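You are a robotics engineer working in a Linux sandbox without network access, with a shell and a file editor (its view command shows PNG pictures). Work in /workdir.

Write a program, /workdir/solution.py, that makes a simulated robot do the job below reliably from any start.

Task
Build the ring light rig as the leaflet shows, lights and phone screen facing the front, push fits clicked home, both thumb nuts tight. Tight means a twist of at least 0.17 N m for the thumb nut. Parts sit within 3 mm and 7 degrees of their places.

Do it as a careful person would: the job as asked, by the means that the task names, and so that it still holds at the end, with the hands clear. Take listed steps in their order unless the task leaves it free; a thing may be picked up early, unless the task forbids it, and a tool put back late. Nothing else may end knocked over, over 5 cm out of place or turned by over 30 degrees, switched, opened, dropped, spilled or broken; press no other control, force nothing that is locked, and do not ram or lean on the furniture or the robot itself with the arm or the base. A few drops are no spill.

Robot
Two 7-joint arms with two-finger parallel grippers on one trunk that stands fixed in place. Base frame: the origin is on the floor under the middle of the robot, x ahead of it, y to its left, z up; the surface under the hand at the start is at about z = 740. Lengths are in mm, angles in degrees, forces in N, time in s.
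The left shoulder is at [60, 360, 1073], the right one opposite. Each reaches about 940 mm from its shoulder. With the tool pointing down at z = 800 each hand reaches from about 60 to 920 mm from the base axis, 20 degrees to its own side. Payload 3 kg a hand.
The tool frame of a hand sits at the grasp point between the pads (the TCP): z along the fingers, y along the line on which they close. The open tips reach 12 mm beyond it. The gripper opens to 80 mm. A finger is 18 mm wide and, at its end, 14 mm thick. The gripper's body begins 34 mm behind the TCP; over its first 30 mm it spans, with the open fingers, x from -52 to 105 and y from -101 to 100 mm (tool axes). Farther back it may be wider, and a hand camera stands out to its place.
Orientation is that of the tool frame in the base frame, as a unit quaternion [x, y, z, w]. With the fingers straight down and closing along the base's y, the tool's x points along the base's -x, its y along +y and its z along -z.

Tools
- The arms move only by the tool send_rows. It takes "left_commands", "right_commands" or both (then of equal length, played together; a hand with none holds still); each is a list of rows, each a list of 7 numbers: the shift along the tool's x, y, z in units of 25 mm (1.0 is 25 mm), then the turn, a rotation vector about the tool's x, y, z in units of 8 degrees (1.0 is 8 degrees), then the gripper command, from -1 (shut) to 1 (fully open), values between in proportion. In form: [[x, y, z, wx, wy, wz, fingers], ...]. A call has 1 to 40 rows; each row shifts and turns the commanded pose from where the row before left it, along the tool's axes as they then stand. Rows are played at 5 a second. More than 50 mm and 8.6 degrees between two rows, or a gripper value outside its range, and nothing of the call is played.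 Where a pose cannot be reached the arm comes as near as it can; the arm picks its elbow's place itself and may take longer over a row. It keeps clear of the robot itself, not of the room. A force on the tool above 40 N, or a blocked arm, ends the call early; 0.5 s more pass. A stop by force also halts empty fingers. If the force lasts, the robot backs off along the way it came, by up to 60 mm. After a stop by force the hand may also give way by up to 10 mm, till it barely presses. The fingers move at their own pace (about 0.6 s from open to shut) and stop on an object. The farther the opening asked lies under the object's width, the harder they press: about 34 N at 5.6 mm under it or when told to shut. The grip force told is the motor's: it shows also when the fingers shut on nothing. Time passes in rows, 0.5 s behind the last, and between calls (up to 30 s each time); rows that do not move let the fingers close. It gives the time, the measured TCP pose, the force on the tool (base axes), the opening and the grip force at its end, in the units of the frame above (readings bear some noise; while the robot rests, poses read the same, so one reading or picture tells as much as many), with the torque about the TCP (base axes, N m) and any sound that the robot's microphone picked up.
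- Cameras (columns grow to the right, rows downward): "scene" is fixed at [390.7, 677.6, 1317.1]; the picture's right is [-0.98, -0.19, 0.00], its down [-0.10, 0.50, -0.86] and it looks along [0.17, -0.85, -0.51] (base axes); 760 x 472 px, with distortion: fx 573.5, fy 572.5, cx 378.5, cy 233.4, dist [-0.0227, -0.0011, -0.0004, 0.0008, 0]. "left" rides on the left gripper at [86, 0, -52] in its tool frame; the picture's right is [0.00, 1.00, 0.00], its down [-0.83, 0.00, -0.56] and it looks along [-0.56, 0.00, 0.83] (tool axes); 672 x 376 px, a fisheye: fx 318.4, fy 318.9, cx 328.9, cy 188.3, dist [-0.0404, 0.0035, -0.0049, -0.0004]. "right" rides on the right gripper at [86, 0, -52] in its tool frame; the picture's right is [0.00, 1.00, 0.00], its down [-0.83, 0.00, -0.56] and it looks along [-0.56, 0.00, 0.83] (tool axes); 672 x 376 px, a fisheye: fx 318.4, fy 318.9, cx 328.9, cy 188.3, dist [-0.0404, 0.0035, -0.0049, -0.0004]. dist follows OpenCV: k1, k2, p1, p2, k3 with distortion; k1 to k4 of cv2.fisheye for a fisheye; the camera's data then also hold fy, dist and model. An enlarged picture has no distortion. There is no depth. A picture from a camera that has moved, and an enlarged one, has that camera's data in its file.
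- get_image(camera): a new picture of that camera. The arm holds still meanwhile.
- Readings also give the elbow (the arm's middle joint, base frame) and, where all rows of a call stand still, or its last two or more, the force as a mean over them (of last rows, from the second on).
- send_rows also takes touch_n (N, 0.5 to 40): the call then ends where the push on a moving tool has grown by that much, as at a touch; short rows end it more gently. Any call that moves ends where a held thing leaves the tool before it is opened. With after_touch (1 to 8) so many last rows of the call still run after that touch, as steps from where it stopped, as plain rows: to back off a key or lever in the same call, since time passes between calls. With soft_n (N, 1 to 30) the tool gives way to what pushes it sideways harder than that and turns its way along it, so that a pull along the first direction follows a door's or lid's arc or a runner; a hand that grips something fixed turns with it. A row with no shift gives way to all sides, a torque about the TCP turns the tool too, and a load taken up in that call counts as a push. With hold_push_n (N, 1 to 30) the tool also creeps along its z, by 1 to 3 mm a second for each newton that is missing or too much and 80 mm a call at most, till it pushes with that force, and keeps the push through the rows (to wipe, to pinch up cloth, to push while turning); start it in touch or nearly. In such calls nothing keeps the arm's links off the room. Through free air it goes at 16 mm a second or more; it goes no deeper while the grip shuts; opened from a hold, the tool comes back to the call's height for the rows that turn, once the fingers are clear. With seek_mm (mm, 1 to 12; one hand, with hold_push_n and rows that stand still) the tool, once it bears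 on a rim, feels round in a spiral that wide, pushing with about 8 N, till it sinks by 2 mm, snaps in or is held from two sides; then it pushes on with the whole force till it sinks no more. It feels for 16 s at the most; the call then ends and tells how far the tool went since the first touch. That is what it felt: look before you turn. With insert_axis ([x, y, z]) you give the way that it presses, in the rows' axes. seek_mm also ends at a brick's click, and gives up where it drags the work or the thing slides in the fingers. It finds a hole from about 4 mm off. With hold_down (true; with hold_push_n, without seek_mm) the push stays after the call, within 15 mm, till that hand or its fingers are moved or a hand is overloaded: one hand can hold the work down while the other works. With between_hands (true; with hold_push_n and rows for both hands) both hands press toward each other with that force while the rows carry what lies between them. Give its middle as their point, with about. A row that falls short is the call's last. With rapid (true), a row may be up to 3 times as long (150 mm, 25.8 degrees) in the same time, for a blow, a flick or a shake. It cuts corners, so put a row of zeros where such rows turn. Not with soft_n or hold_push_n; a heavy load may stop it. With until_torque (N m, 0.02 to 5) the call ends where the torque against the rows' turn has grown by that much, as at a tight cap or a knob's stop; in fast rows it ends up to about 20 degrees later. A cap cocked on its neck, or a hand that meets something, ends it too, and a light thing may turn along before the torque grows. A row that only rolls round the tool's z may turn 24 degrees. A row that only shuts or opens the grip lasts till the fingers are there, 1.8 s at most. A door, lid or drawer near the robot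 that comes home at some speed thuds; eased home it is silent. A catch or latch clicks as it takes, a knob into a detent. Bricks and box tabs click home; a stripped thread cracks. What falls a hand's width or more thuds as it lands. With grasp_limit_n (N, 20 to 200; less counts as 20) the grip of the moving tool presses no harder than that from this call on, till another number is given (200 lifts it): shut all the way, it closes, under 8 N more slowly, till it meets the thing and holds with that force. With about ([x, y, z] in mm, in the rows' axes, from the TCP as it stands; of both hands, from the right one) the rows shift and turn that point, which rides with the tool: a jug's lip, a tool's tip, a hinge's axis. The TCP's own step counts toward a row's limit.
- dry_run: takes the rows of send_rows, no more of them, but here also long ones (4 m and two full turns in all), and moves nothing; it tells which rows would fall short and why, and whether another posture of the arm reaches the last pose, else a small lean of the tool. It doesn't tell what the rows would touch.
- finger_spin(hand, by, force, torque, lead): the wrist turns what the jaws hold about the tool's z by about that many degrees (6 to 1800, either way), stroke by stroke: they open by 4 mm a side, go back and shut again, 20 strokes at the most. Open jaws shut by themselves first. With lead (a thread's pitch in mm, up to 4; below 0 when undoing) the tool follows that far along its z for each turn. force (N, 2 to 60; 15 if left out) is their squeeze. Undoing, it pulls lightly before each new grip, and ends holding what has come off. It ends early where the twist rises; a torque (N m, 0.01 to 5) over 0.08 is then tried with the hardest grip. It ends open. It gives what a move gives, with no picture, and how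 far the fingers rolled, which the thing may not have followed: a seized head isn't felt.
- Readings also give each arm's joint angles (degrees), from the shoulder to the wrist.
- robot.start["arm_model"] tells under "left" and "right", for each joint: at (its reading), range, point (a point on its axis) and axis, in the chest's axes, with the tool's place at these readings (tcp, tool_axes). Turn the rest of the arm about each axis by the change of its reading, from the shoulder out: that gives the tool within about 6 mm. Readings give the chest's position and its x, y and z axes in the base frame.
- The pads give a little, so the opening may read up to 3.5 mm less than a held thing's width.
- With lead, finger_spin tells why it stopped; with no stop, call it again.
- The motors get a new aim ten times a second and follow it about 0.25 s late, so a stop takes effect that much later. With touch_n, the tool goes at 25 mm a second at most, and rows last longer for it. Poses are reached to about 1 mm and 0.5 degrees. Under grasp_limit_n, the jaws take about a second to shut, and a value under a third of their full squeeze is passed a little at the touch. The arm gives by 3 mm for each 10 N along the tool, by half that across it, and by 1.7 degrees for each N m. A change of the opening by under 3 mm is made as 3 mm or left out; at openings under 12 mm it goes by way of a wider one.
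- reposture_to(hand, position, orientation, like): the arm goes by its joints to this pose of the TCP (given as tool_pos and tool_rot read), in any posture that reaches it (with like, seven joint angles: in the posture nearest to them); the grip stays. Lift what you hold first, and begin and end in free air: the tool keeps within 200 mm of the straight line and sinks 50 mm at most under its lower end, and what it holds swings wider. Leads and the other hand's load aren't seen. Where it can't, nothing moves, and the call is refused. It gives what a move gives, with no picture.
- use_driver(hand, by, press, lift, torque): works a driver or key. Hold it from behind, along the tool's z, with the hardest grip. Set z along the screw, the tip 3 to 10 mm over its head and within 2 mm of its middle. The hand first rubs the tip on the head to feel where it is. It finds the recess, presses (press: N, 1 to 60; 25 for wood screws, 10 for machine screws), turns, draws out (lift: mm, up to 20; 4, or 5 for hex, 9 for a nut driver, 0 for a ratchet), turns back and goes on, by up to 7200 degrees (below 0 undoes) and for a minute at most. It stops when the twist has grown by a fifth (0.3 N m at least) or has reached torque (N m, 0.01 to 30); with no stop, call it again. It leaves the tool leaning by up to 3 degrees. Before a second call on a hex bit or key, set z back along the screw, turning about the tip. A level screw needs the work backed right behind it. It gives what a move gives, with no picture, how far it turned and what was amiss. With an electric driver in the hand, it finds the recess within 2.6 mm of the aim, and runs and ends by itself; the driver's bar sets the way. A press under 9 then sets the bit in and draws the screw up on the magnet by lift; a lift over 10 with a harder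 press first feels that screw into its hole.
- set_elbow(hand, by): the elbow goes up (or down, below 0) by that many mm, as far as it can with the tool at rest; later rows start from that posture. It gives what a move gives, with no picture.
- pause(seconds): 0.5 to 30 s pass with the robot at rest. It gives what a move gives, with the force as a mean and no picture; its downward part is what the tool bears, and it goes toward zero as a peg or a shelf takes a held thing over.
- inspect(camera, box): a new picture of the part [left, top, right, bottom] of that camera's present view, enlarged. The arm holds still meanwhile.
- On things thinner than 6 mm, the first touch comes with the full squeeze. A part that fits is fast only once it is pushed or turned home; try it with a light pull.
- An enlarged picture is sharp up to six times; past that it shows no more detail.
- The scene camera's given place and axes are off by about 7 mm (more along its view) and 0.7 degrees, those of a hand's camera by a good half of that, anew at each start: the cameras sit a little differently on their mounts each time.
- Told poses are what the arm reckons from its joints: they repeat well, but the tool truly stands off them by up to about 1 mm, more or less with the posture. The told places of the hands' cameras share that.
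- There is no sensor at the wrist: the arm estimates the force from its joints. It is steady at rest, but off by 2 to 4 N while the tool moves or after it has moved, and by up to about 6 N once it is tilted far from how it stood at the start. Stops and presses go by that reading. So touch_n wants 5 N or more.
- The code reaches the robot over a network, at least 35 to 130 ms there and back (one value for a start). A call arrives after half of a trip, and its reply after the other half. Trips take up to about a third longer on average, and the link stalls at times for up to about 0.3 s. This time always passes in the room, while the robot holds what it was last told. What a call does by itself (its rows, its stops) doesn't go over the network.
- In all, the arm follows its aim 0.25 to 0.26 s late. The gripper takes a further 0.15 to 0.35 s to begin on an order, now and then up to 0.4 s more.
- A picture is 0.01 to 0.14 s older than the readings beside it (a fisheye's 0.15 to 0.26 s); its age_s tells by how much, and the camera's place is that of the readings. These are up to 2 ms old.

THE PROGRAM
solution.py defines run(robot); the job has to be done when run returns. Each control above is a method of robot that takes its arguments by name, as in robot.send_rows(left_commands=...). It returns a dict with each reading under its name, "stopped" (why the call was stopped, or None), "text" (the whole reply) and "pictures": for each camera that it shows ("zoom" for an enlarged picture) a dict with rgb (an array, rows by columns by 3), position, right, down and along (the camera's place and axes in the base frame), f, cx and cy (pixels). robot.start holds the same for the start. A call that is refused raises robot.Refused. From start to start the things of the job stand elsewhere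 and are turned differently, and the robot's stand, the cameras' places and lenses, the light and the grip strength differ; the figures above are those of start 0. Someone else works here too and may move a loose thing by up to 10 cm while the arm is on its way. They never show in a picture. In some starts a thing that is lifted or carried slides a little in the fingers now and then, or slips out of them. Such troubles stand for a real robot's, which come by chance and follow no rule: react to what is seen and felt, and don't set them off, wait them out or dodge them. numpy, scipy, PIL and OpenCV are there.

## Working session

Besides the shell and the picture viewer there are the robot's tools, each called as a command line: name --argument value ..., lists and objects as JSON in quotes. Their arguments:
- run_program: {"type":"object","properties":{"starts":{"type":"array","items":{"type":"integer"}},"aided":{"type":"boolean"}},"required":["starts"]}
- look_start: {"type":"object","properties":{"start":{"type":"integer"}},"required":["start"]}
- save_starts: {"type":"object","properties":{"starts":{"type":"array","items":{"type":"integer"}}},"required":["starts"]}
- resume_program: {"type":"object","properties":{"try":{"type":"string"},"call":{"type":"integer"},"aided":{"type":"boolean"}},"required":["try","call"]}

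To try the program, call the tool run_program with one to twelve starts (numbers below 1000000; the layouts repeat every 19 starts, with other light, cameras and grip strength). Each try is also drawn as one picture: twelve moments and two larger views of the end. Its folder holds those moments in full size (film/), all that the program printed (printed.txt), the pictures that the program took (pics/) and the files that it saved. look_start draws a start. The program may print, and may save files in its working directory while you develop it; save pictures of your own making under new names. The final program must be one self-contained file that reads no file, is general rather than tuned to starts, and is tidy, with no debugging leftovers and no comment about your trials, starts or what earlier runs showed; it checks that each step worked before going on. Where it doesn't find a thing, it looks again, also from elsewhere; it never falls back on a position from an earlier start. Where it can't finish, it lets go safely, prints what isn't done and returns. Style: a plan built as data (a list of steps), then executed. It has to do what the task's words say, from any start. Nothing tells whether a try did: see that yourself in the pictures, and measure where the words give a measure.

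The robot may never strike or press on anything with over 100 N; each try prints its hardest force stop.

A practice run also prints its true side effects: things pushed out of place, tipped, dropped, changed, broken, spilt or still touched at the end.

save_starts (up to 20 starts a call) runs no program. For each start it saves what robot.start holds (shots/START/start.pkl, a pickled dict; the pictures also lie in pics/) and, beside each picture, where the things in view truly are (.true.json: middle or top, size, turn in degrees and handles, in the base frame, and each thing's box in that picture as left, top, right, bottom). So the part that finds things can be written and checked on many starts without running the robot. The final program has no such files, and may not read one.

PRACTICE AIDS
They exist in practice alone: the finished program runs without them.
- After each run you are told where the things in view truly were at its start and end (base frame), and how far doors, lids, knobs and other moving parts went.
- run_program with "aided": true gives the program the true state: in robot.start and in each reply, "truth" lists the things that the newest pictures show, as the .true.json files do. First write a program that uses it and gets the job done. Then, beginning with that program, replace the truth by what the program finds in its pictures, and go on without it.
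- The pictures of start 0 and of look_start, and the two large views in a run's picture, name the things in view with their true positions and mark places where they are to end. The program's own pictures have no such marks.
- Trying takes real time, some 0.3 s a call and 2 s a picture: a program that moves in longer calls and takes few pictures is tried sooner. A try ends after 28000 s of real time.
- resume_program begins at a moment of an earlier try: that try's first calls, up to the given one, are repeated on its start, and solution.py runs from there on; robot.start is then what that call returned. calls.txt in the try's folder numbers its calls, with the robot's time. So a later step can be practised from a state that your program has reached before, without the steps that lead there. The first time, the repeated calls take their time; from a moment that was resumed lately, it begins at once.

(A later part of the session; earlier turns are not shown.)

```bash
cd /workdir; python3 -c "
import numpy, scipy, cv2, PIL; print(numpy.__version__, scipy.__version__, cv2.__version__, PIL.__version__)
import importlib.util as u
for m in ['matplotlib','numba','sklearn','skimage','torch','mujoco']: print(m, u.find_spec(m))
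import pickle, json
for s in range(19):
    d=pickle.load(open(f'shots/{s}/start.pkl','rb'))
    print('---',s, d['left_tool_pos'], d['right_tool_pos'], d['chest position'], d['pictures']['scene']['position'])
    th={}
    for c in ['scene','left','right']:
        for t in json.load(open(f'shots/{s}/pics/000_{c}.true.json'))['things']:
            th[(t['name'],tuple(t['centre']))]=t
    for k in sorted(th):
        t=th[k]; print('  ',t['name'].ljust(20),t['centre'],t['size'],t['yaw'],t['tilt'],t['foot_top_z'], {a:b for a,b in t.items() if a not in ('name','centre','size','yaw','tilt','foot_top_z','box')} or '')
" | cut -c1-150
```

```text
2.3.5 1.16.1 4.12.0 12.3.0
matplotlib None
numba None
sklearn None
skimage None
torch None
--- 0 [483.2, 41.7, 1025.8] [420.7, -334.7, 1040.2] [0.1, 0.0, 1072.9] [ 390.7  677.6 1317.1]
   cross bar            [736.0, 108.0, 756.0] [290.0, 84.0, 31.0] 96.0 0 [740.0, 771.0] 
   fill light           [469.0, 69.0, 766.0] [95.0, 28.0, 52.0] -107.0 0 [740.0, 792.0] 
   foam windshield      [590.0, -104.0, 758.0] [37.0, 37.0, 46.0] 126.0 88 [739.0, 778.0] 
   microphone           [811.0, -160.0, 751.0] [22.0, 22.0, 71.0] -176.0 90 [740.0, 762.0] 
   microphone holder    [618.0, 104.0, 756.0] [88.0, 28.0, 32.0] 28.0 0 [740.0, 772.0] 
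   phone cradle         [638.0, -390.0, 753.0] [79.0, 28.0, 54.0] 110.0 98 [735.0, 771.0] 
   pink phone           [807.0, -416.0, 823.0] [70.0, 9.0, 142.0] -121.0 0 [752.0, 894.0] 
   ring light           [603.0, -602.0, 752.0] [157.0, 24.0, 184.0] -56.0 90 [740.0, 764.0] 
   square column        [486.0, -412.0, 802.0] [24.0, 24.0, 124.0] -116.0 0 [740.0, 864.0] 
   thumb nut            [471.0, -267.0, 748.0] [25.0, 25.0, 16.0] 29.0 0 [740.0, 756.0] 
   thumb nut            [513.0, -171.0, 748.0] [25.0, 25.0, 16.0] -102.0 0 [740.0, 756.0] 
   weighted base        [657.0, -228.0, 761.0] [180.0, 140.0, 42.0] 176.0 0 [740.0, 782.0] 
--- 1 [576.5, 182.6, 1038.3] [562.4, -388.3, 1077.8] [-0.1, -0.0, 1073.2] [  -51.7 -1342.4  1144.7]
   cross bar            [702.0, -45.0, 756.0] [290.0, 84.0, 31.0] 177.0 0 [740.0, 771.0] 
   fill light           [499.0, 124.0, 766.0] [95.0, 28.0, 52.0] -102.0 0 [740.0, 792.0] 
   foam windshield      [769.0, 124.0, 758.0] [37.0, 37.0, 46.0] -164.0 88 [739.0, 778.0] 
   microphone           [473.0, 12.0, 751.0] [22.0, 22.0, 71.0] 21.0 90 [740.0, 762.0] 
   microphone holder    [451.0, -159.0, 756.0] [88.0, 28.0, 32.0] -106.0 0 [740.0, 772.0] 
   phone cradle         [515.0, -550.0, 753.0] [79.0, 28.0, 54.0] -62.0 98 [735.0, 771.0] 
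   phone rest           [676.0, -448.0, 755.0] [100.0, 60.0, 30.0] -61.0 0 [740.0, 770.0] 
   pink phone           [676.0, -448.0, 823.0] [70.0, 9.0, 142.0] -61.0 0 [752.0, 894.0] 
   ring light           [741.0, -602.0, 752.0] [157.0, 24.0, 184.0] -90.0 90 [740.0, 764.0] 
   square column        [573.0, -419.0, 802.0] [24.0, 24.0, 124.0] -123.0 0 [740.0, 864.0] 
   thumb nut            [552.0, -213.0, 748.0] [25.0, 25.0, 16.0] 33.0 0 [740.0, 756.0] 
   thumb nut            [555.0, -323.0, 748.0] [25.0, 25.0, 16.0] -131.0 0 [740.0, 756.0] 
   weighted base        [706.0, -244.0, 761.0] [180.0, 140.0, 42.0] 64.0 0 [740.0, 782.0] 
--- 2 [480.6, 64.1, 1026.7] [458.9, -413.9, 1038.1] [0.0, -0.0, 1073.0] [   -5.4 -1343.3  1335.9]
   cross bar            [687.0, 94.0, 756.0] [290.0, 84.0, 31.0] 106.0 0 [740.0, 771.0] 
   fill light           [516.0, 88.0, 766.0] [95.0, 28.0, 52.0] -154.0 0 [740.0, 792.0] 
   foam windshield      [558.0, -114.0, 758.0] [37.0, 37.0, 46.0] 12.0 88 [739.0, 778.0] 
   microphone           [733.0, -116.0, 751.0] [22.0, 22.0, 71.0] -47.0 90 [740.0, 762.0] 
   microphone holder    [564.0, -358.0, 756.0] [88.0, 28.0, 32.0] -7.0 0 [740.0, 772.0] 
   phone cradle         [425.0, -525.0, 753.0] [79.0, 28.0, 54.0] 1.0 98 [735.0, 771.0] 
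   phone rest           [718.0, -420.0, 755.0] [100.0, 60.0, 30.0] -66.0 0 [740.0, 770.0] 
   pink phone           [718.0, -420.0, 823.0] [70.0, 9.0, 142.0] -66.0 0 [752.0, 894.0] 
   ring light           [603.0, -592.0, 752.0] [157.0, 24.0, 184.0] -88.0 90 [740.0, 764.0] 
   square column        [478.0, -417.0, 802.0] [24.0, 24.0, 124.0] -86.0 0 [740.0, 864.0] 
   thumb nut            [428.0, -228.0, 748.0] [25.0, 25.0, 16.0] -82.0 0 [740.0, 756.0] 
   thumb nut            [539.0, -226.0, 748.0] [25.0, 25.0, 16.0] -50.0 0 [740.0, 756.0] 
   weighted base        [674.0, -246.0, 761.0] [180.0, 140.0, 42.0] 179.0 0 [740.0, 782.0] 
--- 3 [608.0, 244.5, 998.7] [591.6, -336.2, 985.3] [-0.0, 0.2, 1072.7] [ 190.7  600.3 1171. ]
   cross bar            [804.0, 95.0, 756.0] [290.0, 84.0, 31.0] 91.0 0 [740.0, 771.0] 
   fill light           [643.0, 71.0, 766.0] [95.0, 28.0, 52.0] 6.0 0 [740.0, 792.0] 
   foam windshield      [706.0, 227.0, 758.0] [37.0, 37.0, 46.0] -140.0 88 [739.0, 778.0] 
   leaflet              [1008.0, -273.0, 873.0] [420.0, 193.0, 265.0] -101.0 0 [740.0, 1005.0] 
   microphone           [502.0, -8.0, 751.0] [22.0, 22.0, 71.0] -51.0 90 [740.0, 762.0] 
   microphone holder    [547.0, -122.0, 756.0] [88.0, 28.0, 32.0] 48.0 0 [740.0, 772.0] 
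   phone cradle         [673.0, -424.0, 753.0] [79.0, 28.0, 54.0] 21.0 98 [735.0, 771.0] 
   phone rest           [778.0, -444.0, 755.0] [100.0, 60.0, 30.0] -79.0 0 [740.0, 770.0] 
   pink phone           [778.0, -444.0, 823.0] [70.0, 9.0, 142.0] -79.0 0 [752.0, 894.0] 
   ring light           [683.0, -593.0, 752.0] [157.0, 24.0, 184.0] -90.0 90 [740.0, 764.0] 
   square column        [487.0, -346.0, 802.0] [24.0, 24.0, 124.0] -65.0 0 [740.0, 864.0] 
   thumb nut            [540.0, -261.0, 748.0] [25.0, 25.0, 16.0] -155.0 0 [740.0, 756.0] 
   thumb nut            [653.0, -94.0, 748.0] [25.0, 25.0, 16.0] -8.0 0 [740.0, 756.0] 
   weighted base        [750.0, -257.0, 761.0] [180.0, 140.0, 42.0] -74.0 0 [740.0, 782.0] 
--- 4 [505.5, 187.7, 1086.0] [548.2, -282.6, 1083.1] [0.0, 0.1, 1072.9] [  28.3 -897.7 1145.9]
   cross bar            [862.0, 161.0, 756.0] [290.0, 84.0, 31.0] 66.0 0 [740.0, 771.0] 
   fill light           [646.0, 215.0, 766.0] [95.0, 28.0, 52.0] -107.0 0 [740.0, 792.0] 
   foam windshield      [582.0, 48.0, 758.0] [37.0, 37.0, 46.0] -155.0 88 [739.0, 778.0] 
   microphone           [568.0, 155.0, 751.0] [22.0, 22.0, 71.0] 36.0 90 [740.0, 762.0] 
   microphone holder    [686.0, 77.0, 756.0] [88.0, 28.0, 32.0] -5.0 0 [740.0, 772.0] 
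   phone cradle         [563.0, -478.0, 753.0] [79.0, 28.0, 54.0] -108.0 98 [735.0, 771.0] 
   pink phone           [892.0, -324.0, 823.0] [70.0, 9.0, 142.0] -77.0 0 [752.0, 894.0] 
   ring light           [837.0, -510.0, 752.0] [157.0, 24.0, 184.0] -80.0 90 [740.0, 764.0] 
   square column        [726.0, -287.0, 802.0] [24.0, 24.0, 124.0] -80.0 0 [740.0, 864.0] 
   thumb nut            [577.0, -108.0, 748.0] [25.0, 25.0, 16.0] -80.0 0 [740.0, 756.0] 
   thumb nut            [627.0, -257.0, 748.0] [25.0, 25.0, 16.0] 15.0 0 [740.0, 756.0] 
   weighted base        [790.0, -125.0, 761.0] [180.0, 140.0, 42.0] -53.0 0 [740.0, 782.0] 
--- 5 [617.2, 199.5, 1019.8] [550.4, -387.4, 1028.4] [0.1, -0.1, 1073.1] [ 162.1 -971.2 1316.9]
   cross bar            [713.0, 151.0, 756.0] [290.0, 84.0, 31.0] -89.0 0 [740.0, 771.0] 
   fill light           [568.0, 115.0, 766.0] [95.0, 28.0, 52.0] -1.0 0 [740.0, 792.0] 
   foam windshield      [620.0, 6.0, 758.0] [37.0, 37.0, 46.0] 170.0 88 [739.0, 778.0] 
   leaflet              [921.0, -261.0, 873.0] [420.0, 193.0, 265.0] -86.0 0 [740.0, 1005.0] 
   microphone           [847.0, 17.0, 751.0] [22.0, 22.0, 71.0] -104.0 90 [740.0, 762.0] 
   microphone holder    [492.0, -71.0, 756.0] [88.0, 28.0, 32.0] 65.0 0 [740.0, 772.0] 
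   phone cradle         [735.0, -342.0, 753.0] [79.0, 28.0, 54.0] 108.0 98 [735.0, 771.0] 
   phone rest           [630.0, -342.0, 755.0] [100.0, 60.0, 30.0] -66.0 0 [740.0, 770.0] 
   pink phone           [630.0, -342.0, 823.0] [70.0, 9.0, 142.0] -66.0 0 [752.0, 894.0] 
   ring light           [676.0, -547.0, 752.0] [157.0, 24.0, 184.0] -76.0 90 [740.0, 764.0] 
   square column        [451.0, -309.0, 802.0] [24.0, 24.0, 124.0] -119.0 0 [740.0, 864.0] 
   thumb nut            [460.0, -199.0, 748.0] [25.0, 25.0, 16.0] 17.0 0 [740.0, 756.0] 
   thumb nut            [511.0, -285.0, 748.0] [25.0, 25.0, 16.0] 36.0 0 [740.0, 756.0] 
   weighted base        [627.0, -161.0, 761.0] [180.0, 140.0, 42.0] -96.0 0 [740.0, 782.0] 
--- 6 [640.1, 207.3, 1016.9] [518.7, -373.6, 1071.7] [-0.1, 0.1, 1072.9] [ -126.  -1649.3  1568.9]
   cross bar            [690.0, 64.0, 756.0] [290.0, 84.0, 31.0] 89.0 0 [740.0, 771.0] 
   fill light           [363.0, 167.0, 766.0] [95.0, 28.0, 52.0] -99.0 0 [740.0, 792.0] 
   foam windshield      [556.0, 23.0, 758.0] [37.0, 37.0, 46.0] 168.0 88 [739.0, 778.0] 
   microphone           [361.0, -59.0, 751.0] [22.0, 22.0, 71.0] -145.0 90 [740.0, 762.0] 
   microphone holder    [463.0, 141.0, 756.0] [88.0, 28.0, 32.0] 7.0 0 [740.0, 772.0] 
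   phone cradle         [396.0, -432.0, 753.0] [79.0, 28.0, 54.0] 122.0 98 [735.0, 771.0] 
   phone rest           [592.0, -354.0, 755.0] [100.0, 60.0, 30.0] -95.0 0 [740.0, 770.0] 
   pink phone           [592.0, -354.0, 823.0] [70.0, 9.0, 142.0] -95.0 0 [752.0, 894.0] 
   ring light           [567.0, -500.0, 752.0] [157.0, 24.0, 184.0] -90.0 90 [740.0, 764.0] 
   square column        [492.0, -310.0, 802.0] [24.0, 24.0, 124.0] -69.0 0 [740.0, 864.0] 
   thumb nut            [346.0, -266.0, 748.0] [25.0, 25.0, 16.0] 35.0 0 [740.0, 756.0] 
   thumb nut            [346.0, -192.0, 748.0] [25.0, 25.0, 16.0] 120.0 0 [740.0, 756.0] 
   weighted base        [511.0, -158.0, 761.0] [180.0, 140.0, 42.0] 79.0 0 [740.0, 782.0] 
--- 7 [572.9, 138.2, 1090.0] [562.1, -394.8, 1028.8] [-0.1, -0.0, 1073.0] [  171.8 -1173.3  1190.2]
   cross bar            [739.0, 40.0, 756.0] [290.0, 84.0, 31.0] -99.0 0 [740.0, 771.0] 
   fill light           [413.0, 58.0, 766.0] [95.0, 28.0, 52.0] -88.0 0 [740.0, 792.0] 
   foam windshield      [479.0, -30.0, 758.0] [37.0, 37.0, 46.0] 32.0 88 [739.0, 778.0] 
   leaflet              [924.0, -233.0, 873.0] [420.0, 193.0, 265.0] -90.0 0 [740.0, 1005.0] 
   microphone           [506.0, -135.0, 751.0] [22.0, 22.0, 71.0] 171.0 90 [740.0, 762.0] 
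   microphone holder    [575.0, 59.0, 756.0] [88.0, 28.0, 32.0] -6.0 0 [740.0, 772.0] 
   phone cradle         [382.0, -465.0, 753.0] [79.0, 28.0, 54.0] 82.0 98 [735.0, 771.0] 
   phone rest           [662.0, -425.0, 755.0] [100.0, 60.0, 30.0] -127.0 0 [740.0, 770.0] 
   pink phone           [662.0, -425.0, 823.0] [70.0, 9.0, 142.0] -127.0 0 [752.0, 894.0] 
   ring light           [627.0, -604.0, 752.0] [157.0, 24.0, 184.0] -106.0 90 [740.0, 764.0] 
   square column        [481.0, -305.0, 802.0] [24.0, 24.0, 124.0] -107.0 0 [740.0, 864.0] 
   thumb nut            [426.0, -212.0, 748.0] [25.0, 25.0, 16.0] -75.0 0 [740.0, 756.0] 
   thumb nut            [435.0, -377.0, 748.0] [25.0, 25.0, 16.0] 138.0 0 [740.0, 756.0] 
   weighted base        [675.0, -222.0, 761.0] [180.0, 140.0, 42.0] -12.0 0 [740.0, 782.0] 
--- 8 [584.1, 161.2, 1036.4] [566.6, -291.3, 1072.9] [-0.0, 0.1, 1072.9] [ 363.5  767.7 1210.4]
   cross bar            [740.0, 171.0, 756.0] [290.0, 84.0, 31.0] -91.0 0 [740.0, 771.0] 
   fill light           [479.0, 213.0, 766.0] [95.0, 28.0, 52.0] -49.0 0 [740.0, 792.0] 
   foam windshield      [522.0, -8.0, 758.0] [37.0, 37.0, 46.0] 142.0 88 [739.0, 778.0] 
   microphone           [527.0, 120.0, 751.0] [22.0, 22.0, 71.0] -43.0 90 [740.0, 762.0] 
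   microphone holder    [564.0, -215.0, 756.0] [88.0, 28.0, 32.0] -110.0 0 [740.0, 772.0] 
   phone cradle         [522.0, -315.0, 753.0] [79.0, 28.0, 54.0] 172.0 98 [735.0, 771.0] 
   phone rest           [698.0, -334.0, 755.0] [100.0, 60.0, 30.0] -112.0 0 [740.0, 770.0] 
   pink phone           [698.0, -334.0, 823.0] [70.0, 9.0, 142.0] -112.0 0 [752.0, 894.0] 
   ring light           [696.0, -502.0, 752.0] [157.0, 24.0, 184.0] -95.0 90 [740.0, 764.0] 
   square column        [444.0, -226.0, 802.0] [24.0, 24.0, 124.0] -52.0 0 [740.0, 864.0] 
   thumb nut            [460.0, -107.0, 748.0] [25.0, 25.0, 16.0] -73.0 0 [740.0, 756.0] 
   thumb nut            [524.0, -113.0, 748.0] [25.0, 25.0, 16.0] -35.0 0 [740.0, 756.0] 
   weighted base        [736.0, -107.0, 761.0] [180.0, 140.0, 42.0] 4.0 0 [740.0, 782.0] 
--- 9 [522.1, 239.6, 1008.3] [539.8, -270.2, 1075.7] [0.1, 0.2, 1073.1] [  46.3  659.7 1230.8]
   cross bar            [863.0, 164.0, 756.0] [290.0, 84.0, 31.0] 127.0 0 [740.0, 771.0] 
   fill light           [515.0, 178.0, 766.0] [95.0, 28.0, 52.0] -92.0 0 [740.0, 792.0] 
   foam windshield      [574.0, 224.0, 758.0] [37.0, 37.0, 46.0] 115.0 88 [739.0, 778.0] 
   microphone           [661.0, -23.0, 751.0] [22.0, 22.0, 71.0] -119.0 90 [740.0, 762.0] 
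   microphone holder    [492.0, 65.0, 756.0] [88.0, 28.0, 32.0] 173.0 0 [740.0, 772.0] 
   phone cradle         [632.0, -400.0, 753.0] [79.0, 28.0, 54.0] 105.0 98 [735.0, 771.0] 
   phone rest           [741.0, -390.0, 755.0] [100.0, 60.0, 30.0] -87.0 0 [740.0, 770.0] 
   pink phone           [741.0, -390.0, 823.0] [70.0, 9.0, 142.0] -87.0 0 [752.0, 894.0] 
   ring light           [659.0, -554.0, 752.0] [157.0, 24.0, 184.0] -95.0 90 [740.0, 764.0] 
   square column        [485.0, -366.0, 802.0] [24.0, 24.0, 124.0] -118.0 0 [740.0, 864.0] 
   thumb nut            [517.0, -179.0, 748.0] [25.0, 25.0, 16.0] -55.0 0 [740.0, 756.0] 
   thumb nut            [554.0, -239.0, 748.0] [25.0, 25.0, 16.0] -24.0 0 [740.0, 756.0] 
   weighted base        [721.0, -195.0, 761.0] [180.0, 140.0, 42.0] 142.0 0 [740.0, 782.0] 
--- 10 [406.6, 58.3, 1091.3] [579.7, -359.8, 985.4] [0.1, -0.2, 1073.0] [ 216.5  924.9 1272.5]
   cross bar            [799.0, 16.0, 756.0] [290.0, 84.0, 31.0] -81.0 0 [740.0, 771.0] 
   fill light           [534.0, 22.0, 766.0] [95.0, 28.0, 52.0] -65.0 0 [740.0, 792.0] 
   foam windshield      [584.0, 131.0, 758.0] [37.0, 37.0, 46.0] -138.0 88 [739.0, 778.0] 
   microphone           [827.0, -316.0, 751.0] [22.0, 22.0, 71.0] 87.0 90 [740.0, 762.0] 
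   microphone holder    [620.0, -94.0, 756.0] [88.0, 28.0, 32.0] 50.0 0 [740.0, 772.0] 
   phone cradle         [625.0, -439.0, 753.0] [79.0, 28.0, 54.0] 99.0 98 [735.0, 771.0] 
   phone rest           [717.0, -441.0, 755.0] [100.0, 60.0, 30.0] -82.0 0 [740.0, 770.0] 
   pink phone           [717.0, -441.0, 823.0] [70.0, 9.0, 142.0] -82.0 0 [752.0, 894.0] 
   ring light           [653.0, -662.0, 752.0] [157.0, 24.0, 184.0] -71.0 90 [740.0, 764.0] 
   square column        [535.0, -501.0, 802.0] [24.0, 24.0, 124.0] -105.0 0 [740.0, 864.0] 
   thumb nut            [509.0, -351.0, 748.0] [25.0, 25.0, 16.0] -68.0 0 [740.0, 756.0] 
   thumb nut            [560.0, -278.0, 748.0] [25.0, 25.0, 16.0] 145.0 0 [740.0, 756.0] 
   weighted base        [677.0, -278.0, 761.0] [180.0, 140.0, 42.0] -90.0 0 [740.0, 782.0] 
--- 11 [618.1, 168.7, 1054.1] [466.9, -295.5, 1056.1] [-0.1, 0.1, 1073.0] [  99.8 -987.5 1181.4]
   cross bar            [722.0, 3.0, 756.0] [290.0, 84.0, 31.0] -178.0 0 [740.0, 771.0] 
   fill light           [501.0, 36.0, 766.0] [95.0, 28.0, 52.0] 64.0 0 [740.0, 792.0] 
   foam windshield      [509.0, -77.0, 758.0] [37.0, 37.0, 46.0] -165.0 88 [739.0, 778.0] 
   microphone           [640.0, -135.0, 751.0] [22.0, 22.0, 71.0] -116.0 90 [740.0, 762.0] 
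   microphone holder    [652.0, -240.0, 756.0] [88.0, 28.0, 32.0] -17.0 0 [740.0, 772.0] 
   phone cradle         [631.0, -446.0, 753.0] [79.0, 28.0, 54.0] 141.0 98 [735.0, 771.0] 
   pink phone           [800.0, -438.0, 823.0] [70.0, 9.0, 142.0] -80.0 0 [752.0, 894.0] 
   ring light           [723.0, -611.0, 752.0] [157.0, 24.0, 184.0] -83.0 90 [740.0, 764.0] 
   square column        [487.0, -337.0, 802.0] [24.0, 24.0, 124.0] -98.0 0 [740.0, 864.0] 
   thumb nut            [498.0, -225.0, 748.0] [25.0, 25.0, 16.0] 169.0 0 [740.0, 756.0] 
   thumb nut            [524.0, -135.0, 748.0] [25.0, 25.0, 16.0] -36.0 0 [740.0, 756.0] 
   weighted base        [819.0, -212.0, 761.0] [180.0, 140.0, 42.0] 114.0 0 [740.0, 782.0] 
--- 12 [535.7, 344.9, 1064.5] [500.8, -207.6, 1068.6] [0.1, -0.1, 1073.0] [ 155.5  775.2 1300.1]
   cross bar            [630.0, 204.0, 756.0] [290.0, 84.0, 31.0] 83.0 0 [740.0, 771.0] 
   fill light           [338.0, 144.0, 766.0] [95.0, 28.0, 52.0] -90.0 0 [740.0, 792.0] 
   foam windshield      [520.0, 230.0, 758.0] [37.0, 37.0, 46.0] -62.0 88 [739.0, 778.0] 
   leaflet              [854.0, -83.0, 873.0] [420.0, 193.0, 265.0] -89.0 0 [740.0, 1005.0] 
   microphone           [492.0, 82.0, 751.0] [22.0, 22.0, 71.0] -20.0 90 [740.0, 762.0] 
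   microphone holder    [546.0, -215.0, 756.0] [88.0, 28.0, 32.0] -1.0 0 [740.0, 772.0] 
   phone cradle         [431.0, -340.0, 753.0] [79.0, 28.0, 54.0] 30.0 98 [735.0, 771.0] 
   phone rest           [662.0, -272.0, 755.0] [100.0, 60.0, 30.0] -53.0 0 [740.0, 770.0] 
   pink phone           [662.0, -272.0, 823.0] [70.0, 9.0, 142.0] -53.0 0 [752.0, 894.0] 
   ring light           [582.0, -489.0, 752.0] [157.0, 24.0, 184.0] -90.0 90 [740.0, 764.0] 
   square column        [428.0, -262.0, 802.0] [24.0, 24.0, 124.0] -63.0 0 [740.0, 864.0] 
   thumb nut            [366.0, -229.0, 748.0] [25.0, 25.0, 16.0] 27.0 0 [740.0, 756.0] 
   thumb nut            [383.0, -18.0, 748.0] [25.0, 25.0, 16.0] 11.0 0 [740.0, 756.0] 
   weighted base        [516.0, -74.0, 761.0] [180.0, 140.0, 42.0] -9.0 0 [740.0, 782.0] 
--- 13 [566.3, 115.0, 1042.8] [501.3, -443.0, 1058.1] [-0.0, 0.1, 1072.9] [  177.  -1417.1  1383.7]
   cross bar            [721.0, 33.0, 756.0] [290.0, 84.0, 31.0] -89.0 0 [740.0, 771.0] 
   fill light           [467.0, 86.0, 766.0] [95.0, 28.0, 52.0] 56.0 0 [740.0, 792.0] 
   foam windshield      [611.0, -91.0, 758.0] [37.0, 37.0, 46.0] 167.0 88 [739.0, 778.0] 
   microphone           [502.0, -38.0, 751.0] [22.0, 22.0, 71.0] 79.0 90 [740.0, 762.0] 
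   microphone holder    [502.0, -326.0, 756.0] [88.0, 28.0, 32.0] 19.0 0 [740.0, 772.0] 
   phone cradle         [490.0, -583.0, 753.0] [79.0, 28.0, 54.0] -50.0 98 [735.0, 771.0] 
   phone rest           [689.0, -446.0, 755.0] [100.0, 60.0, 30.0] -57.0 0 [740.0, 770.0] 
   pink phone           [689.0, -446.0, 823.0] [70.0, 9.0, 142.0] -57.0 0 [752.0, 894.0] 
   ring light           [667.0, -602.0, 752.0] [157.0, 24.0, 184.0] -93.0 90 [740.0, 764.0] 
   square column        [495.0, -425.0, 802.0] [24.0, 24.0, 124.0] -65.0 0 [740.0, 864.0] 
   thumb nut            [498.0, -230.0, 748.0] [25.0, 25.0, 16.0] -23.0 0 [740.0, 756.0] 
   thumb nut            [499.0, -174.0, 748.0] [25.0, 25.0, 16.0] 20.0 0 [740.0, 756.0] 
   weighted base        [679.0, -259.0, 761.0] [180.0, 140.0, 42.0] -104.0 0 [740.0, 782.0] 
--- 14 [592.2, 25.7, 1041.8] [352.8, -411.0, 1035.6] [-0.0, 0.0, 1073.3] [  363.3 -1144.5  1243.6]
   cross bar            [672.0, -41.0, 756.0] [290.0, 84.0, 31.0] 81.0 0 [740.0, 771.0] 
   fill light           [466.0, 52.0, 766.0] [95.0, 28.0, 52.0] -153.0 0 [740.0, 792.0] 
   foam windshield      [522.0, -215.0, 758.0] [37.0, 37.0, 46.0] 171.0 88 [739.0, 778.0] 
   microphone           [366.0, -11.0, 751.0] [22.0, 22.0, 71.0] -129.0 90 [740.0, 762.0] 
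   microphone holder    [455.0, -48.0, 756.0] [88.0, 28.0, 32.0] 61.0 0 [740.0, 772.0] 
   phone cradle         [436.0, -572.0, 753.0] [79.0, 28.0, 54.0] -98.0 98 [735.0, 771.0] 
   pink phone           [755.0, -318.0, 823.0] [70.0, 9.0, 142.0] -117.0 0 [752.0, 894.0] 
   ring light           [690.0, -596.0, 752.0] [157.0, 24.0, 184.0] -88.0 90 [740.0, 764.0] 
   square column        [445.0, -467.0, 802.0] [24.0, 24.0, 124.0] -115.0 0 [740.0, 864.0] 
   thumb nut            [405.0, -202.0, 748.0] [25.0, 25.0, 16.0] 34.0 0 [740.0, 756.0] 
   thumb nut            [415.0, -295.0, 748.0] [25.0, 25.0, 16.0] 59.0 0 [740.0, 756.0] 
   weighted base        [554.0, -403.0, 761.0] [180.0, 140.0, 42.0] -91.0 0 [740.0, 782.0] 
--- 15 [591.4, 267.1, 987.7] [546.5, -278.7, 1022.1] [-0.1, -0.2, 1073.0] [ 263.7 -992.  1240. ]
   cross bar            [845.0, 158.0, 756.0] [290.0, 84.0, 31.0] -95.0 0 [740.0, 771.0] 
   fill light           [550.0, 66.0, 766.0] [95.0, 28.0, 52.0] 76.0 0 [740.0, 792.0] 
   foam windshield      [619.0, 171.0, 758.0] [37.0, 37.0, 46.0] 42.0 88 [739.0, 778.0] 
   microphone           [653.0, -138.0, 751.0] [22.0, 22.0, 71.0] 53.0 90 [740.0, 762.0] 
   microphone holder    [625.0, -34.0, 756.0] [88.0, 28.0, 32.0] -104.0 0 [740.0, 772.0] 
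   phone cradle         [571.0, -359.0, 753.0] [79.0, 28.0, 54.0] -109.0 98 [735.0, 771.0] 
   phone rest           [792.0, -337.0, 755.0] [100.0, 60.0, 30.0] -66.0 0 [740.0, 770.0] 
   pink phone           [792.0, -337.0, 823.0] [70.0, 9.0, 142.0] -66.0 0 [752.0, 894.0] 
   ring light           [795.0, -499.0, 752.0] [157.0, 24.0, 184.0] -97.0 90 [740.0, 764.0] 
   square column        [703.0, -369.0, 802.0] [24.0, 24.0, 124.0] -92.0 0 [740.0, 864.0] 
   thumb nut            [565.0, -24.0, 748.0] [25.0, 25.0, 16.0] 162.0 0 [740.0, 756.0] 
   thumb nut            [623.0, -271.0, 748.0] [25.0, 25.0, 16.0] -145.0 0 [740.0, 756.0] 
   weighted base        [817.0, -116.0, 761.0] [180.0, 140.0, 42.0] 97.0 0 [740.0, 782.0] 
--- 16 [493.6, 161.3, 1010.4] [499.0, -184.6, 1052.8] [0.0, -0.2, 1072.9] [  40.7 -943.1 1178.5]
   cross bar            [872.0, 196.0, 756.0] [290.0, 84.0, 31.0] -106.0 0 [740.0, 771.0] 
   fill light           [554.0, 107.0, 766.0] [95.0, 28.0, 52.0] -87.0 0 [740.0, 792.0] 
   foam windshield      [626.0, 130.0, 758.0] [37.0, 37.0, 46.0] 168.0 88 [739.0, 778.0] 
   microphone           [561.0, -20.0, 751.0] [22.0, 22.0, 71.0] 156.0 90 [740.0, 762.0] 
   microphone holder    [720.0, 196.0, 756.0] [88.0, 28.0, 32.0] -171.0 0 [740.0, 772.0] 
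   phone cradle         [598.0, -242.0, 753.0] [79.0, 28.0, 54.0] 173.0 98 [735.0, 771.0] 
   phone rest           [710.0, -310.0, 755.0] [100.0, 60.0, 30.0] -91.0 0 [740.0, 770.0] 
   pink phone           [710.0, -310.0, 823.0] [70.0, 9.0, 142.0] -91.0 0 [752.0, 894.0] 
   ring light           [755.0, -501.0, 752.0] [157.0, 24.0, 184.0] -72.0 90 [740.0, 764.0] 
   square column        [493.0, -178.0, 802.0] [24.0, 24.0, 124.0] -120.0 0 [740.0, 864.0] 
   thumb nut            [557.0, -114.0, 748.0] [25.0, 25.0, 16.0] -130.0 0 [740.0, 756.0] 
   thumb nut            [640.0, -57.0, 748.0] [25.0, 25.0, 16.0] -29.0 0 [740.0, 756.0] 
   weighted base        [754.0, -78.0, 761.0] [180.0, 140.0, 42.0] -84.0 0 [740.0, 782.0] 
--- 17 [610.3, 202.3, 1089.3] [575.2, -260.8, 994.4] [0.0, -0.0, 1073.1] [ 183.7  883.8 1142.4]
   cross bar            [704.0, 265.0, 756.0] [290.0, 84.0, 31.0] 146.0 0 [740.0, 771.0] 
   fill light           [425.0, 263.0, 766.0] [95.0, 28.0, 52.0] -94.0 0 [740.0, 792.0] 
   foam windshield      [739.0, -14.0, 758.0] [37.0, 37.0, 46.0] 132.0 88 [739.0, 778.0] 
   leaflet              [918.0, -149.0, 873.0] [420.0, 193.0, 265.0] -95.0 0 [740.0, 1005.0] 
   microphone           [735.0, -140.0, 751.0] [22.0, 22.0, 71.0] -170.0 90 [740.0, 762.0] 
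   microphone holder    [452.0, 57.0, 756.0] [88.0, 28.0, 32.0] 133.0 0 [740.0, 772.0] 
   phone cradle         [438.0, -299.0, 753.0] [79.0, 28.0, 54.0] 25.0 98 [735.0, 771.0] 
   phone rest           [724.0, -281.0, 755.0] [100.0, 60.0, 30.0] -108.0 0 [740.0, 770.0] 
   pink phone           [724.0, -281.0, 823.0] [70.0, 9.0, 142.0] -108.0 0 [752.0, 894.0] 
   ring light           [664.0, -460.0, 752.0] [157.0, 24.0, 184.0] -89.0 90 [740.0, 764.0] 
   square column        [543.0, -254.0, 802.0] [24.0, 24.0, 124.0] -102.0 0 [740.0, 864.0] 
   thumb nut            [401.0, -134.0, 748.0] [25.0, 25.0, 16.0] -11.0 0 [740.0, 756.0] 
   thumb nut            [406.0, -71.0, 748.0] [25.0, 25.0, 16.0] -32.0 0 [740.0, 756.0] 
   weighted base        [545.0, -118.0, 761.0] [180.0, 140.0, 42.0] 86.0 0 [740.0, 782.0] 
--- 18 [600.5, 251.4, 1003.4] [551.7, -207.4, 1060.9] [-0.0, 0.1, 1073.0] [  34.8  719.6 1198.9]
   cross bar            [621.0, 131.0, 756.0] [290.0, 84.0, 31.0] -90.0 0 [740.0, 771.0] 
   fill light           [354.0, 147.0, 766.0] [95.0, 28.0, 52.0] -108.0 0 [740.0, 792.0] 
   foam windshield      [537.0, 333.0, 758.0] [37.0, 37.0, 46.0] 131.0 88 [739.0, 778.0] 
   leaflet              [848.0, -237.0, 873.0] [420.0, 193.0, 265.0] -104.0 0 [740.0, 1005.0] 
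   microphone           [812.0, 132.0, 751.0] [22.0, 22.0, 71.0] -114.0 90 [740.0, 762.0] 
   microphone holder    [487.0, 98.0, 756.0] [88.0, 28.0, 32.0] -140.0 0 [740.0, 772.0] 
   phone cradle         [376.0, -495.0, 753.0] [79.0, 28.0, 54.0] 55.0 98 [735.0, 771.0] 
   phone rest           [497.0, -328.0, 755.0] [100.0, 60.0, 30.0] -67.0 0 [740.0, 770.0] 
   pink phone           [497.0, -328.0, 823.0] [70.0, 9.0, 142.0] -67.0 0 [752.0, 894.0] 
   ring light           [580.0, -496.0, 752.0] [157.0, 24.0, 184.0] -81.0 90 [740.0, 764.0] 
   square column        [383.0, -195.0, 802.0] [24.0, 24.0, 124.0] -111.0 0 [740.0, 864.0] 
   thumb nut            [412.0, -249.0, 748.0] [25.0, 25.0, 16.0] -169.0 0 [740.0, 756.0] 
   thumb nut            [507.0, 19.0, 748.0] [25.0, 25.0, 16.0] 149.0 0 [740.0, 756.0] 
   weighted base        [550.0, -153.0, 761.0] [180.0, 140.0, 42.0] -164.0 0 [740.0, 782.0] 
```

```bash
mkdir -p /workdir/dev; cd /workdir; cat > dev/base.py <<'EOF'
import numpy as np, cv2, json, pickle
from scipy.spatial.transform import Rotation as Rot

def unit(v):
    v=np.asarray(v,float); return v/np.linalg.norm(v)
def frame(z,y):
    z=unit(z); y=np.asarray(y,float); y=unit(y-z*(y@z)); return np.column_stack([np.cross(y,z),y,z])
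CAMP=np.array([86,0,-52.]); CAMA=unit([-0.561,0,0.828])
class X:
    def __init__(s,robot):
        s.r=robot; s.last=robot.start; s.g={'left':1.,'right':1.}; s.n=0
    def pose(s,h):
        return np.array(s.last[h+'_tool_pos'],float), Rot.from_quat(s.last[h+'_tool_rot']).as_matrix()
    def rows(s,h,p,R,step=45,ang=8,g=None,start=None):
        p0,R0=start or s.pose(h)
        rv=Rot.from_matrix(R0.T@R).as_rotvec()
        n=max(1,int(np.ceil(max(np.linalg.norm(p-p0)/step,np.degrees(np.linalg.norm(rv))/ang))))
        if g is not None: s.g[h]=g
        out=[]
        for i in range(n):
            Ri=R0@Rot.from_rotvec(rv*i/n).as_matrix()
            out.append(list(Ri.T@(p-p0)/n/25)+list(np.degrees(rv)/n/8)+[s.g[h]])
        return out
    def send(s,h,rows,**k):
        for i in range(0,len(rows),40):
            s.last=s.r.send_rows(**{h+'_commands':[[float(x) for x in r] for r in rows[i:i+40]]},**k)
            if s.last['stopped']: print('STOP',s.last['stopped']); break
        return s.last
    def go(s,h,p,R,step=45,ang=8,g=None,**k):
        p=np.asarray(p,float)
        r=s.send(h,s.rows(h,p,R,step,ang,g),**k)
        q,Q=s.pose(h)
        print(h,'go',p.round(1),'err',(q-p).round(1),np.degrees(Rot.from_matrix(Q@R.T).as_rotvec()).round(1),'F',r[h+'_ft_force'],'j',r[h+'_joint angles'],'t',r['clock'])
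        return r
    def cam_pose(s,c,look,ydir):
        look=unit(look); y=np.asarray(ydir,float); y=unit(y-look*(y@look))
        C=frame(look,y); T=frame(CAMA,[0,1,0]); R=C@T.T
        return np.asarray(c,float)-R@CAMP,R
    def shot(s,cam,name,box=None):
        r=s.r.get_image(camera=cam) if box is None else s.r.inspect(camera=cam,box=box)
        pic=list(r['pictures'].values())[0]
        pickle.dump(dict(pic=pic,truth=r.get('truth'),rd={k:v for k,v in r.items() if k not in('pictures','truth')}),open(name+'.pkl','wb'))
        cv2.imwrite(name+'.png',pic['rgb'][...,::-1])
        return r
EOF
cat > dev/e1.py <<'EOF'
def run(robot):
    x=X(robot)
    print([a for a in dir(robot) if not a.startswith('_')])
    print(robot.start.get('truth'))
    r=x.shot('scene','leaf_scene',[10,70,260,310]); print(r['text']); print({k:(v if k!='rgb' else v.shape) for k,v in r['pictures']['zoom'].items()}, r['pictures'].keys())
    # leaflet
    p,R=x.cam_pose([690,-230,1060],[0.85,0,-0.5],[0,1,0])
    x.go('left',[480,250,1030],x.pose('left')[1])
    r=x.go('right',p,R); print(r['text']); print(r['pictures'].keys())
    x.shot('right','leaf')
    for i,b in enumerate([[140,40,340,200],[320,40,520,200],[140,170,340,330],[320,170,520,330]]):
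        r=x.shot('right',f'leaf{i}',b)
        print({k:(v if k!='rgb' else v.shape) for k,v in r['pictures']['zoom'].items()}, r['clock'])
EOF
cat dev/base.py dev/e1.py > solution.py
```

```text
(no output)
```

run_program --starts '[0]' --aided true

```text
start 0: the program crashed; ended at 5 s after 5 calls; force stops 0; side effects: none; picture: runs/002_start0/film.png
truly, at the start (base frame, mm): weighted base middle [657.0, -228.0, 761.0], turned 176.0 degrees; cross bar middle [736.0, 108.0, 756.0], turned 96.0 degrees; microphone holder middle [618.0, 104.0, 756.0], turned 28.0 degrees; fill light middle [469.0, 69.0, 766.0], turned -107.0 degrees; pink phone middle [807.0, -416.0, 823.0], turned -121.0 degrees; square column middle [486.0, -412.0, 802.0], turned -116.0 degrees; thumb nut middle [513.0, -171.0, 748.0], turned -102.0 degrees; thumb nut middle [471.0, -267.0, 748.0], turned 29.0 degrees; microphone middle [811.0, -160.0, 751.0], turned -176.0 degrees; foam windshield middle [590.0, -104.0, 758.0], turned 126.0 degrees; ring light middle [603.0, -602.0, 752.0], turned -56.0 degrees; phone cradle middle [638.0, -390.0, 753.0], turned 110.0 degrees
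truly, at the end (base frame, mm): weighted base middle [657.0, -228.0, 761.0], turned 176.0 degrees; cross bar middle [736.0, 108.0, 756.0], turned 96.0 degrees; microphone holder middle [618.0, 104.0, 756.0], turned 28.0 degrees; fill light middle [469.0, 69.0, 766.0], turned -107.0 degrees; pink phone middle [807.0, -416.0, 823.0], turned -121.0 degrees; square column middle [486.0, -412.0, 802.0], turned -116.0 degrees; thumb nut middle [513.0, -171.0, 748.0], turned -102.0 degrees; thumb nut middle [471.0, -267.0, 748.0], turned 29.0 degrees; microphone middle [811.0, -160.0, 751.0], turned -176.0 degrees; foam windshield middle [590.0, -104.0, 758.0], turned 126.0 degrees; ring light middle [603.0, -602.0, 752.0], turned -56.0 degrees; phone cradle middle [638.0, -390.0, 753.0], turned 110.0 degrees; leaflet middle [1004.0, -180.0, 873.0], turned -91.0 degrees; phone rest middle [807.0, -416.0, 755.0], turned -121.0 degrees
29.0, 'tilt': 0, 'foot_top_z': [740.0, 756.0]}, {'name': 'microphone', 'centre': [811.0, -160.0, 751.0], 'size': [22.0, 22.0, 71.0], 'yaw': -176.0, 'tilt': 90, 'foot_top_z': [740.0, 762.0]}, {'name': 'foam windshield', 'centre': [590.0, -104.0, 758.0], 'size': [37.0, 37.0, 46.0], 'yaw': 126.0, 'tilt': 88, 'foot_top_z': [739.0, 778.0]}, {'name': 'ring light', 'centre': [603.0, -602.0, 752.0], 'size': [157.0, 24.0, 184.0], 'yaw': -56.0, 'tilt': 90, 'foot_top_z': [740.0, 764.0]}, {'name': 'phone cradle', 'centre': [638.0, -390.0, 753.0], 'size': [79.0, 28.0, 54.0], 'yaw': 110.0, 'tilt': 98, 'foot_top_z': [735.0, 771.0]}]
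1.94 times; it has an f, cx and cy of its own
{'position': array([ 390.7,  677.6, 1317.1]), 'right': array([-0.9809, -0.1944,  0.    ]), 'down': array([-0.0986,  0.4978, -0.8616]), 'along': array([ 0.1675, -0.8452, -0.5075]), 'f': 1113.9, 'cx': 761.4, 'cy': 321.6, 'age_s': 0.035, 'rgb': (473, 760, 3)} dict_keys(['zoom'])
left go [ 480.  250. 1030.] err [0.2 0.1 0.2] [-0.2 -0.1  0. ] F [-2.5, -2.7, -2.9] j [17.9, -16.7, -3.2, 143.2, -0.9, 53.4, 15.2] t 1.7
right go [ 790.  -230.  1049.9] err [-0.2  0.2  0.8] [ 0.1 -0.1  0. ] F [0.1, -0.5, -1.4] j [4.7, 23.9, 6.6, 97.2, -12.3, 34.4, 18.9] t 4.9
clock: 4.9
left_tool_pos: [480.3, 249.6, 1029.9]
left_tool_rot: [0.0, 1.0, 0.0, -0.001]
left_ft_force: [-0.2, -0.1, -2.4]
left_moment: [0.03, -0.16, 0.04]
left_grip_width: 79.9
left_finger_force: 0.0
left_joint angles: [17.8, -16.6, -3.1, 143.1, -1.1, 53.5, 15.5]
left_elbow: [50.9, 368.0, 1399.0]
right_tool_pos: [789.8, -229.8, 1050.7]
right_tool_rot: [0.0, 0.975, 0.001, 0.221]
right_ft_force: [0.1, -0.5, -1.4]
right_moment: [0.18, -0.27, 0.16]
right_grip_width: 79.9
right_finger_force: 0.0
right_joint angles: [4.7, 23.9, 6.6, 97.2, -12.3, 34.4, 18.9]
right_elbow: [261.9, -334.0, 1329.1]
right joints allow a turn about the tool's z of: [130.0, -250.0]
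chest position: [0.1, 0.0, 1072.9]
chest axes: [[1.0, 0.0, 0.0], [0.0, 1.0, 0.0], [0.0, 0.0, 1.0]]
dict_keys([])
Traceback (most recent call last):
  File "solution.py", line 57, in run
    print({k:(v if k!='rgb' else v.shape) for k,v in r['pictures']['zoom'].items()}, r['clock'])
                                                                                     ~^^^^^^^^^
KeyError: 'clock'
```

```bash
cd /workdir; ls -R runs/002_start0; cat runs/002_start0/calls.txt | cut -c1-300; head -c 600 runs/002_start0/printed.txt
```

```text
runs/002_start0:
calls.txt
film
film.png
leaf.pkl
leaf.png
leaf0.pkl
leaf0.png
leaf_scene.pkl
leaf_scene.png
pics
printed.txt
solution.py

runs/002_start0/film:
00_0s.png
01_0s.png
02_0s.png
03_5s.png
04_5s.png
05_5s.png
06_5s.png
07_5s.png
08_5s.png
09_5s.png
10_5s.png
11_5s.png

runs/002_start0/pics:
000_left.json
000_left.png
000_right.json
000_right.png
000_scene.json
000_scene.png
001_zoom.json
001_zoom.png
004_right.json
004_right.png
005_zoom.json
005_zoom.png
1 0.1 s inspect
2 1.7 s send_rows
3 4.9 s send_rows
4 5.0 s get_image
5 5.1 s inspect
['Refused', 'start']
[{'name': 'weighted base', 'centre': [657.0, -228.0, 761.0], 'size': [180.0, 140.0, 42.0], 'yaw': 176.0, 'tilt': 0, 'foot_top_z': [740.0, 782.0]}, {'name': 'cross bar', 'centre': [736.0, 108.0, 756.0], 'size': [290.0, 84.0, 31.0], 'yaw': 96.0, 'tilt': 0, 'foot_top_z': [740.0, 771.0]}, {'name': 'microphone holder', 'centre': [618.0, 104.0, 756.0], 'size': [88.0, 28.0, 32.0], 'yaw': 28.0, 'tilt': 0, 'foot_top_z': [740.0, 772.0]}, {'name': 'fill light', 'centre': [469.0, 69.0, 766.0], 'size': [95.0, 28.0, 52.0], 'yaw': -107.0, 'tilt': 0, 'foot_top_z': [740.0, 792.0]}, {'name'
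```

View /workdir/runs/002_start0/film.png

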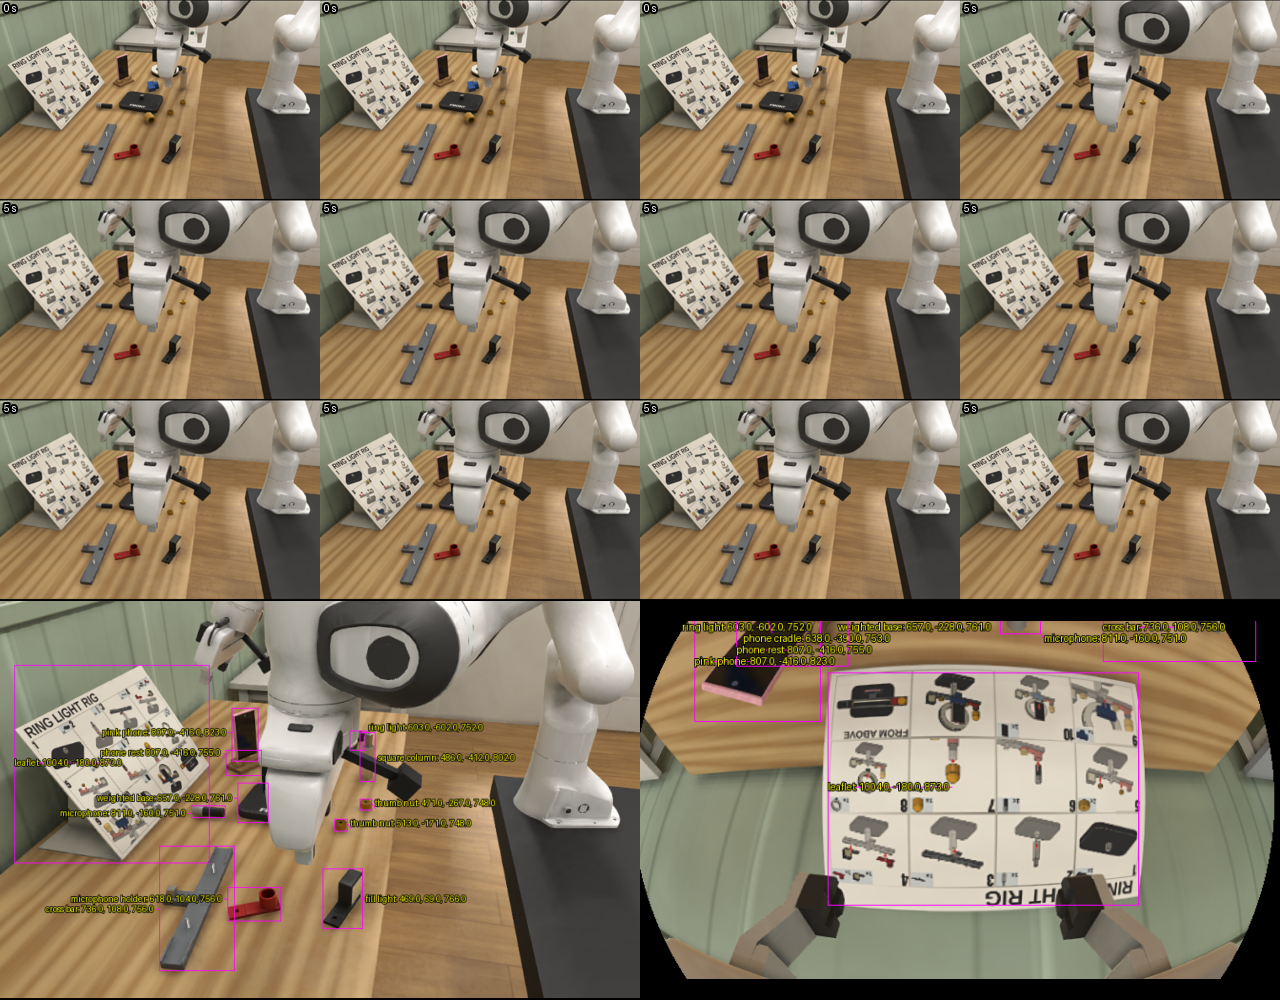

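```bash
cd /workdir; cat > dev/e1.py <<'EOF'
def run(robot):
    x=X(robot)
    p,R=x.cam_pose([700,-185,1060],[0.85,0,-0.55],[0,1,0])
    x.go('left',[480,250,1030],x.pose('left')[1])
    r=x.go('right',p,R)
    r=x.shot('right','leaf'); pic=r['pictures']['right']
    print(r['text'])
    def proj(P):
        d=np.asarray(P)-pic['position']; v=np.array([d@pic['right'],d@pic['down'],d@pic['along']])
        th=np.arctan2(np.hypot(*v[:2]),v[2]); return np.array([pic['cx'],pic['cy']])+pic['f']*th*v[:2]/np.hypot(*v[:2])
    k=0
    for s in (0.53,0.0,-0.62):
        for y in (-180+155,-180+52,-180-52,-180-155):
            c=np.array([1004+s*96*0.8,y,873+s*132*0.9-5])
            u=proj(c); 
            r=x.shot('right',f'leaf{k:02d}',[int(u[0]-85),int(u[1]-50),int(u[0]+85),int(u[1]+50)]); k+=1
    print(r['text'])
EOF
cat dev/base.py dev/e1.py > solution.py
```

```text
(no output)
```

run_program --starts '[0]' --aided true

```text
start 0: the program ran to its end; ended at 6 s after 15 calls; force stops 0; side effects: none; picture: runs/003_start0/film.png
truly, at the start (base frame, mm): weighted base middle [657.0, -228.0, 761.0], turned 176.0 degrees; cross bar middle [736.0, 108.0, 756.0], turned 96.0 degrees; microphone holder middle [618.0, 104.0, 756.0], turned 28.0 degrees; fill light middle [469.0, 69.0, 766.0], turned -107.0 degrees; pink phone middle [807.0, -416.0, 823.0], turned -121.0 degrees; square column middle [486.0, -412.0, 802.0], turned -116.0 degrees; thumb nut middle [513.0, -171.0, 748.0], turned -102.0 degrees; thumb nut middle [471.0, -267.0, 748.0], turned 29.0 degrees; microphone middle [811.0, -160.0, 751.0], turned -176.0 degrees; foam windshield middle [590.0, -104.0, 758.0], turned 126.0 degrees; ring light middle [603.0, -602.0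, 752.0], turned -56.0 degrees; phone cradle middle [638.0, -390.0, 753.0], turned 110.0 degrees
truly, at the end (base frame, mm): weighted base middle [657.0, -228.0, 761.0], turned 176.0 degrees; cross bar middle [736.0, 108.0, 756.0], turned 96.0 degrees; microphone holder middle [618.0, 104.0, 756.0], turned 28.0 degrees; fill light middle [469.0, 69.0, 766.0], turned -107.0 degrees; pink phone middle [807.0, -416.0, 823.0], turned -121.0 degrees; square column middle [486.0, -412.0, 802.0], turned -116.0 degrees; thumb nut middle [513.0, -171.0, 748.0], turned -102.0 degrees; thumb nut middle [471.0, -267.0, 748.0], turned 29.0 degrees; microphone middle [811.0, -160.0, 751.0], turned -176.0 degrees; foam windshield middle [590.0, -104.0, 758.0], turned 126.0 degrees; ring light middle [603.0, -602.0, 752.0], turned -56.0 degrees; phone cradle middle [638.0, -390.0, 753.0], turned 110.0 degrees; leaflet middle [1004.0, -180.0, 873.0], turned -91.0 degrees; phone rest middle [807.0, -416.0, 755.0], turned -121.0 degrees
left go [ 480.  250. 1030.] err [-0.1  0.3 -0.4] [-0.1 -0.1  0. ] F [-1.9, -2.0, -2.5] j [17.8, -16.7, -3.2, 143.2, -1.0, 53.4, 15.4] t 1.8
right go [ 799.5 -185.  1045.7] err [-0.6 -1.   0. ] [ 0.   0.1 -0.2] F [-0.8, -0.3, 0.2] j [7.4, 28.6, 7.9, 89.6, -14.1, 40.6, 22.8] t 4.3
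taken
2.92 times; it has an f, cx and cy of its own
```

```bash
cd /workdir/runs/003_start0; python3 -c "
import cv2, numpy as np
ims=[cv2.imread(f'leaf{k:02d}.png')[::-1,::-1] for k in range(12)]
print(ims[0].shape)
for r in range(3):
    a=ims[4*r:4*r+4]
    cv2.imwrite(f'/workdir/dev/leafrow{r}.png',np.vstack([np.hstack(a[:2]),np.hstack(a[2:])]))
"
```

```text
(672, 672, 3)
```

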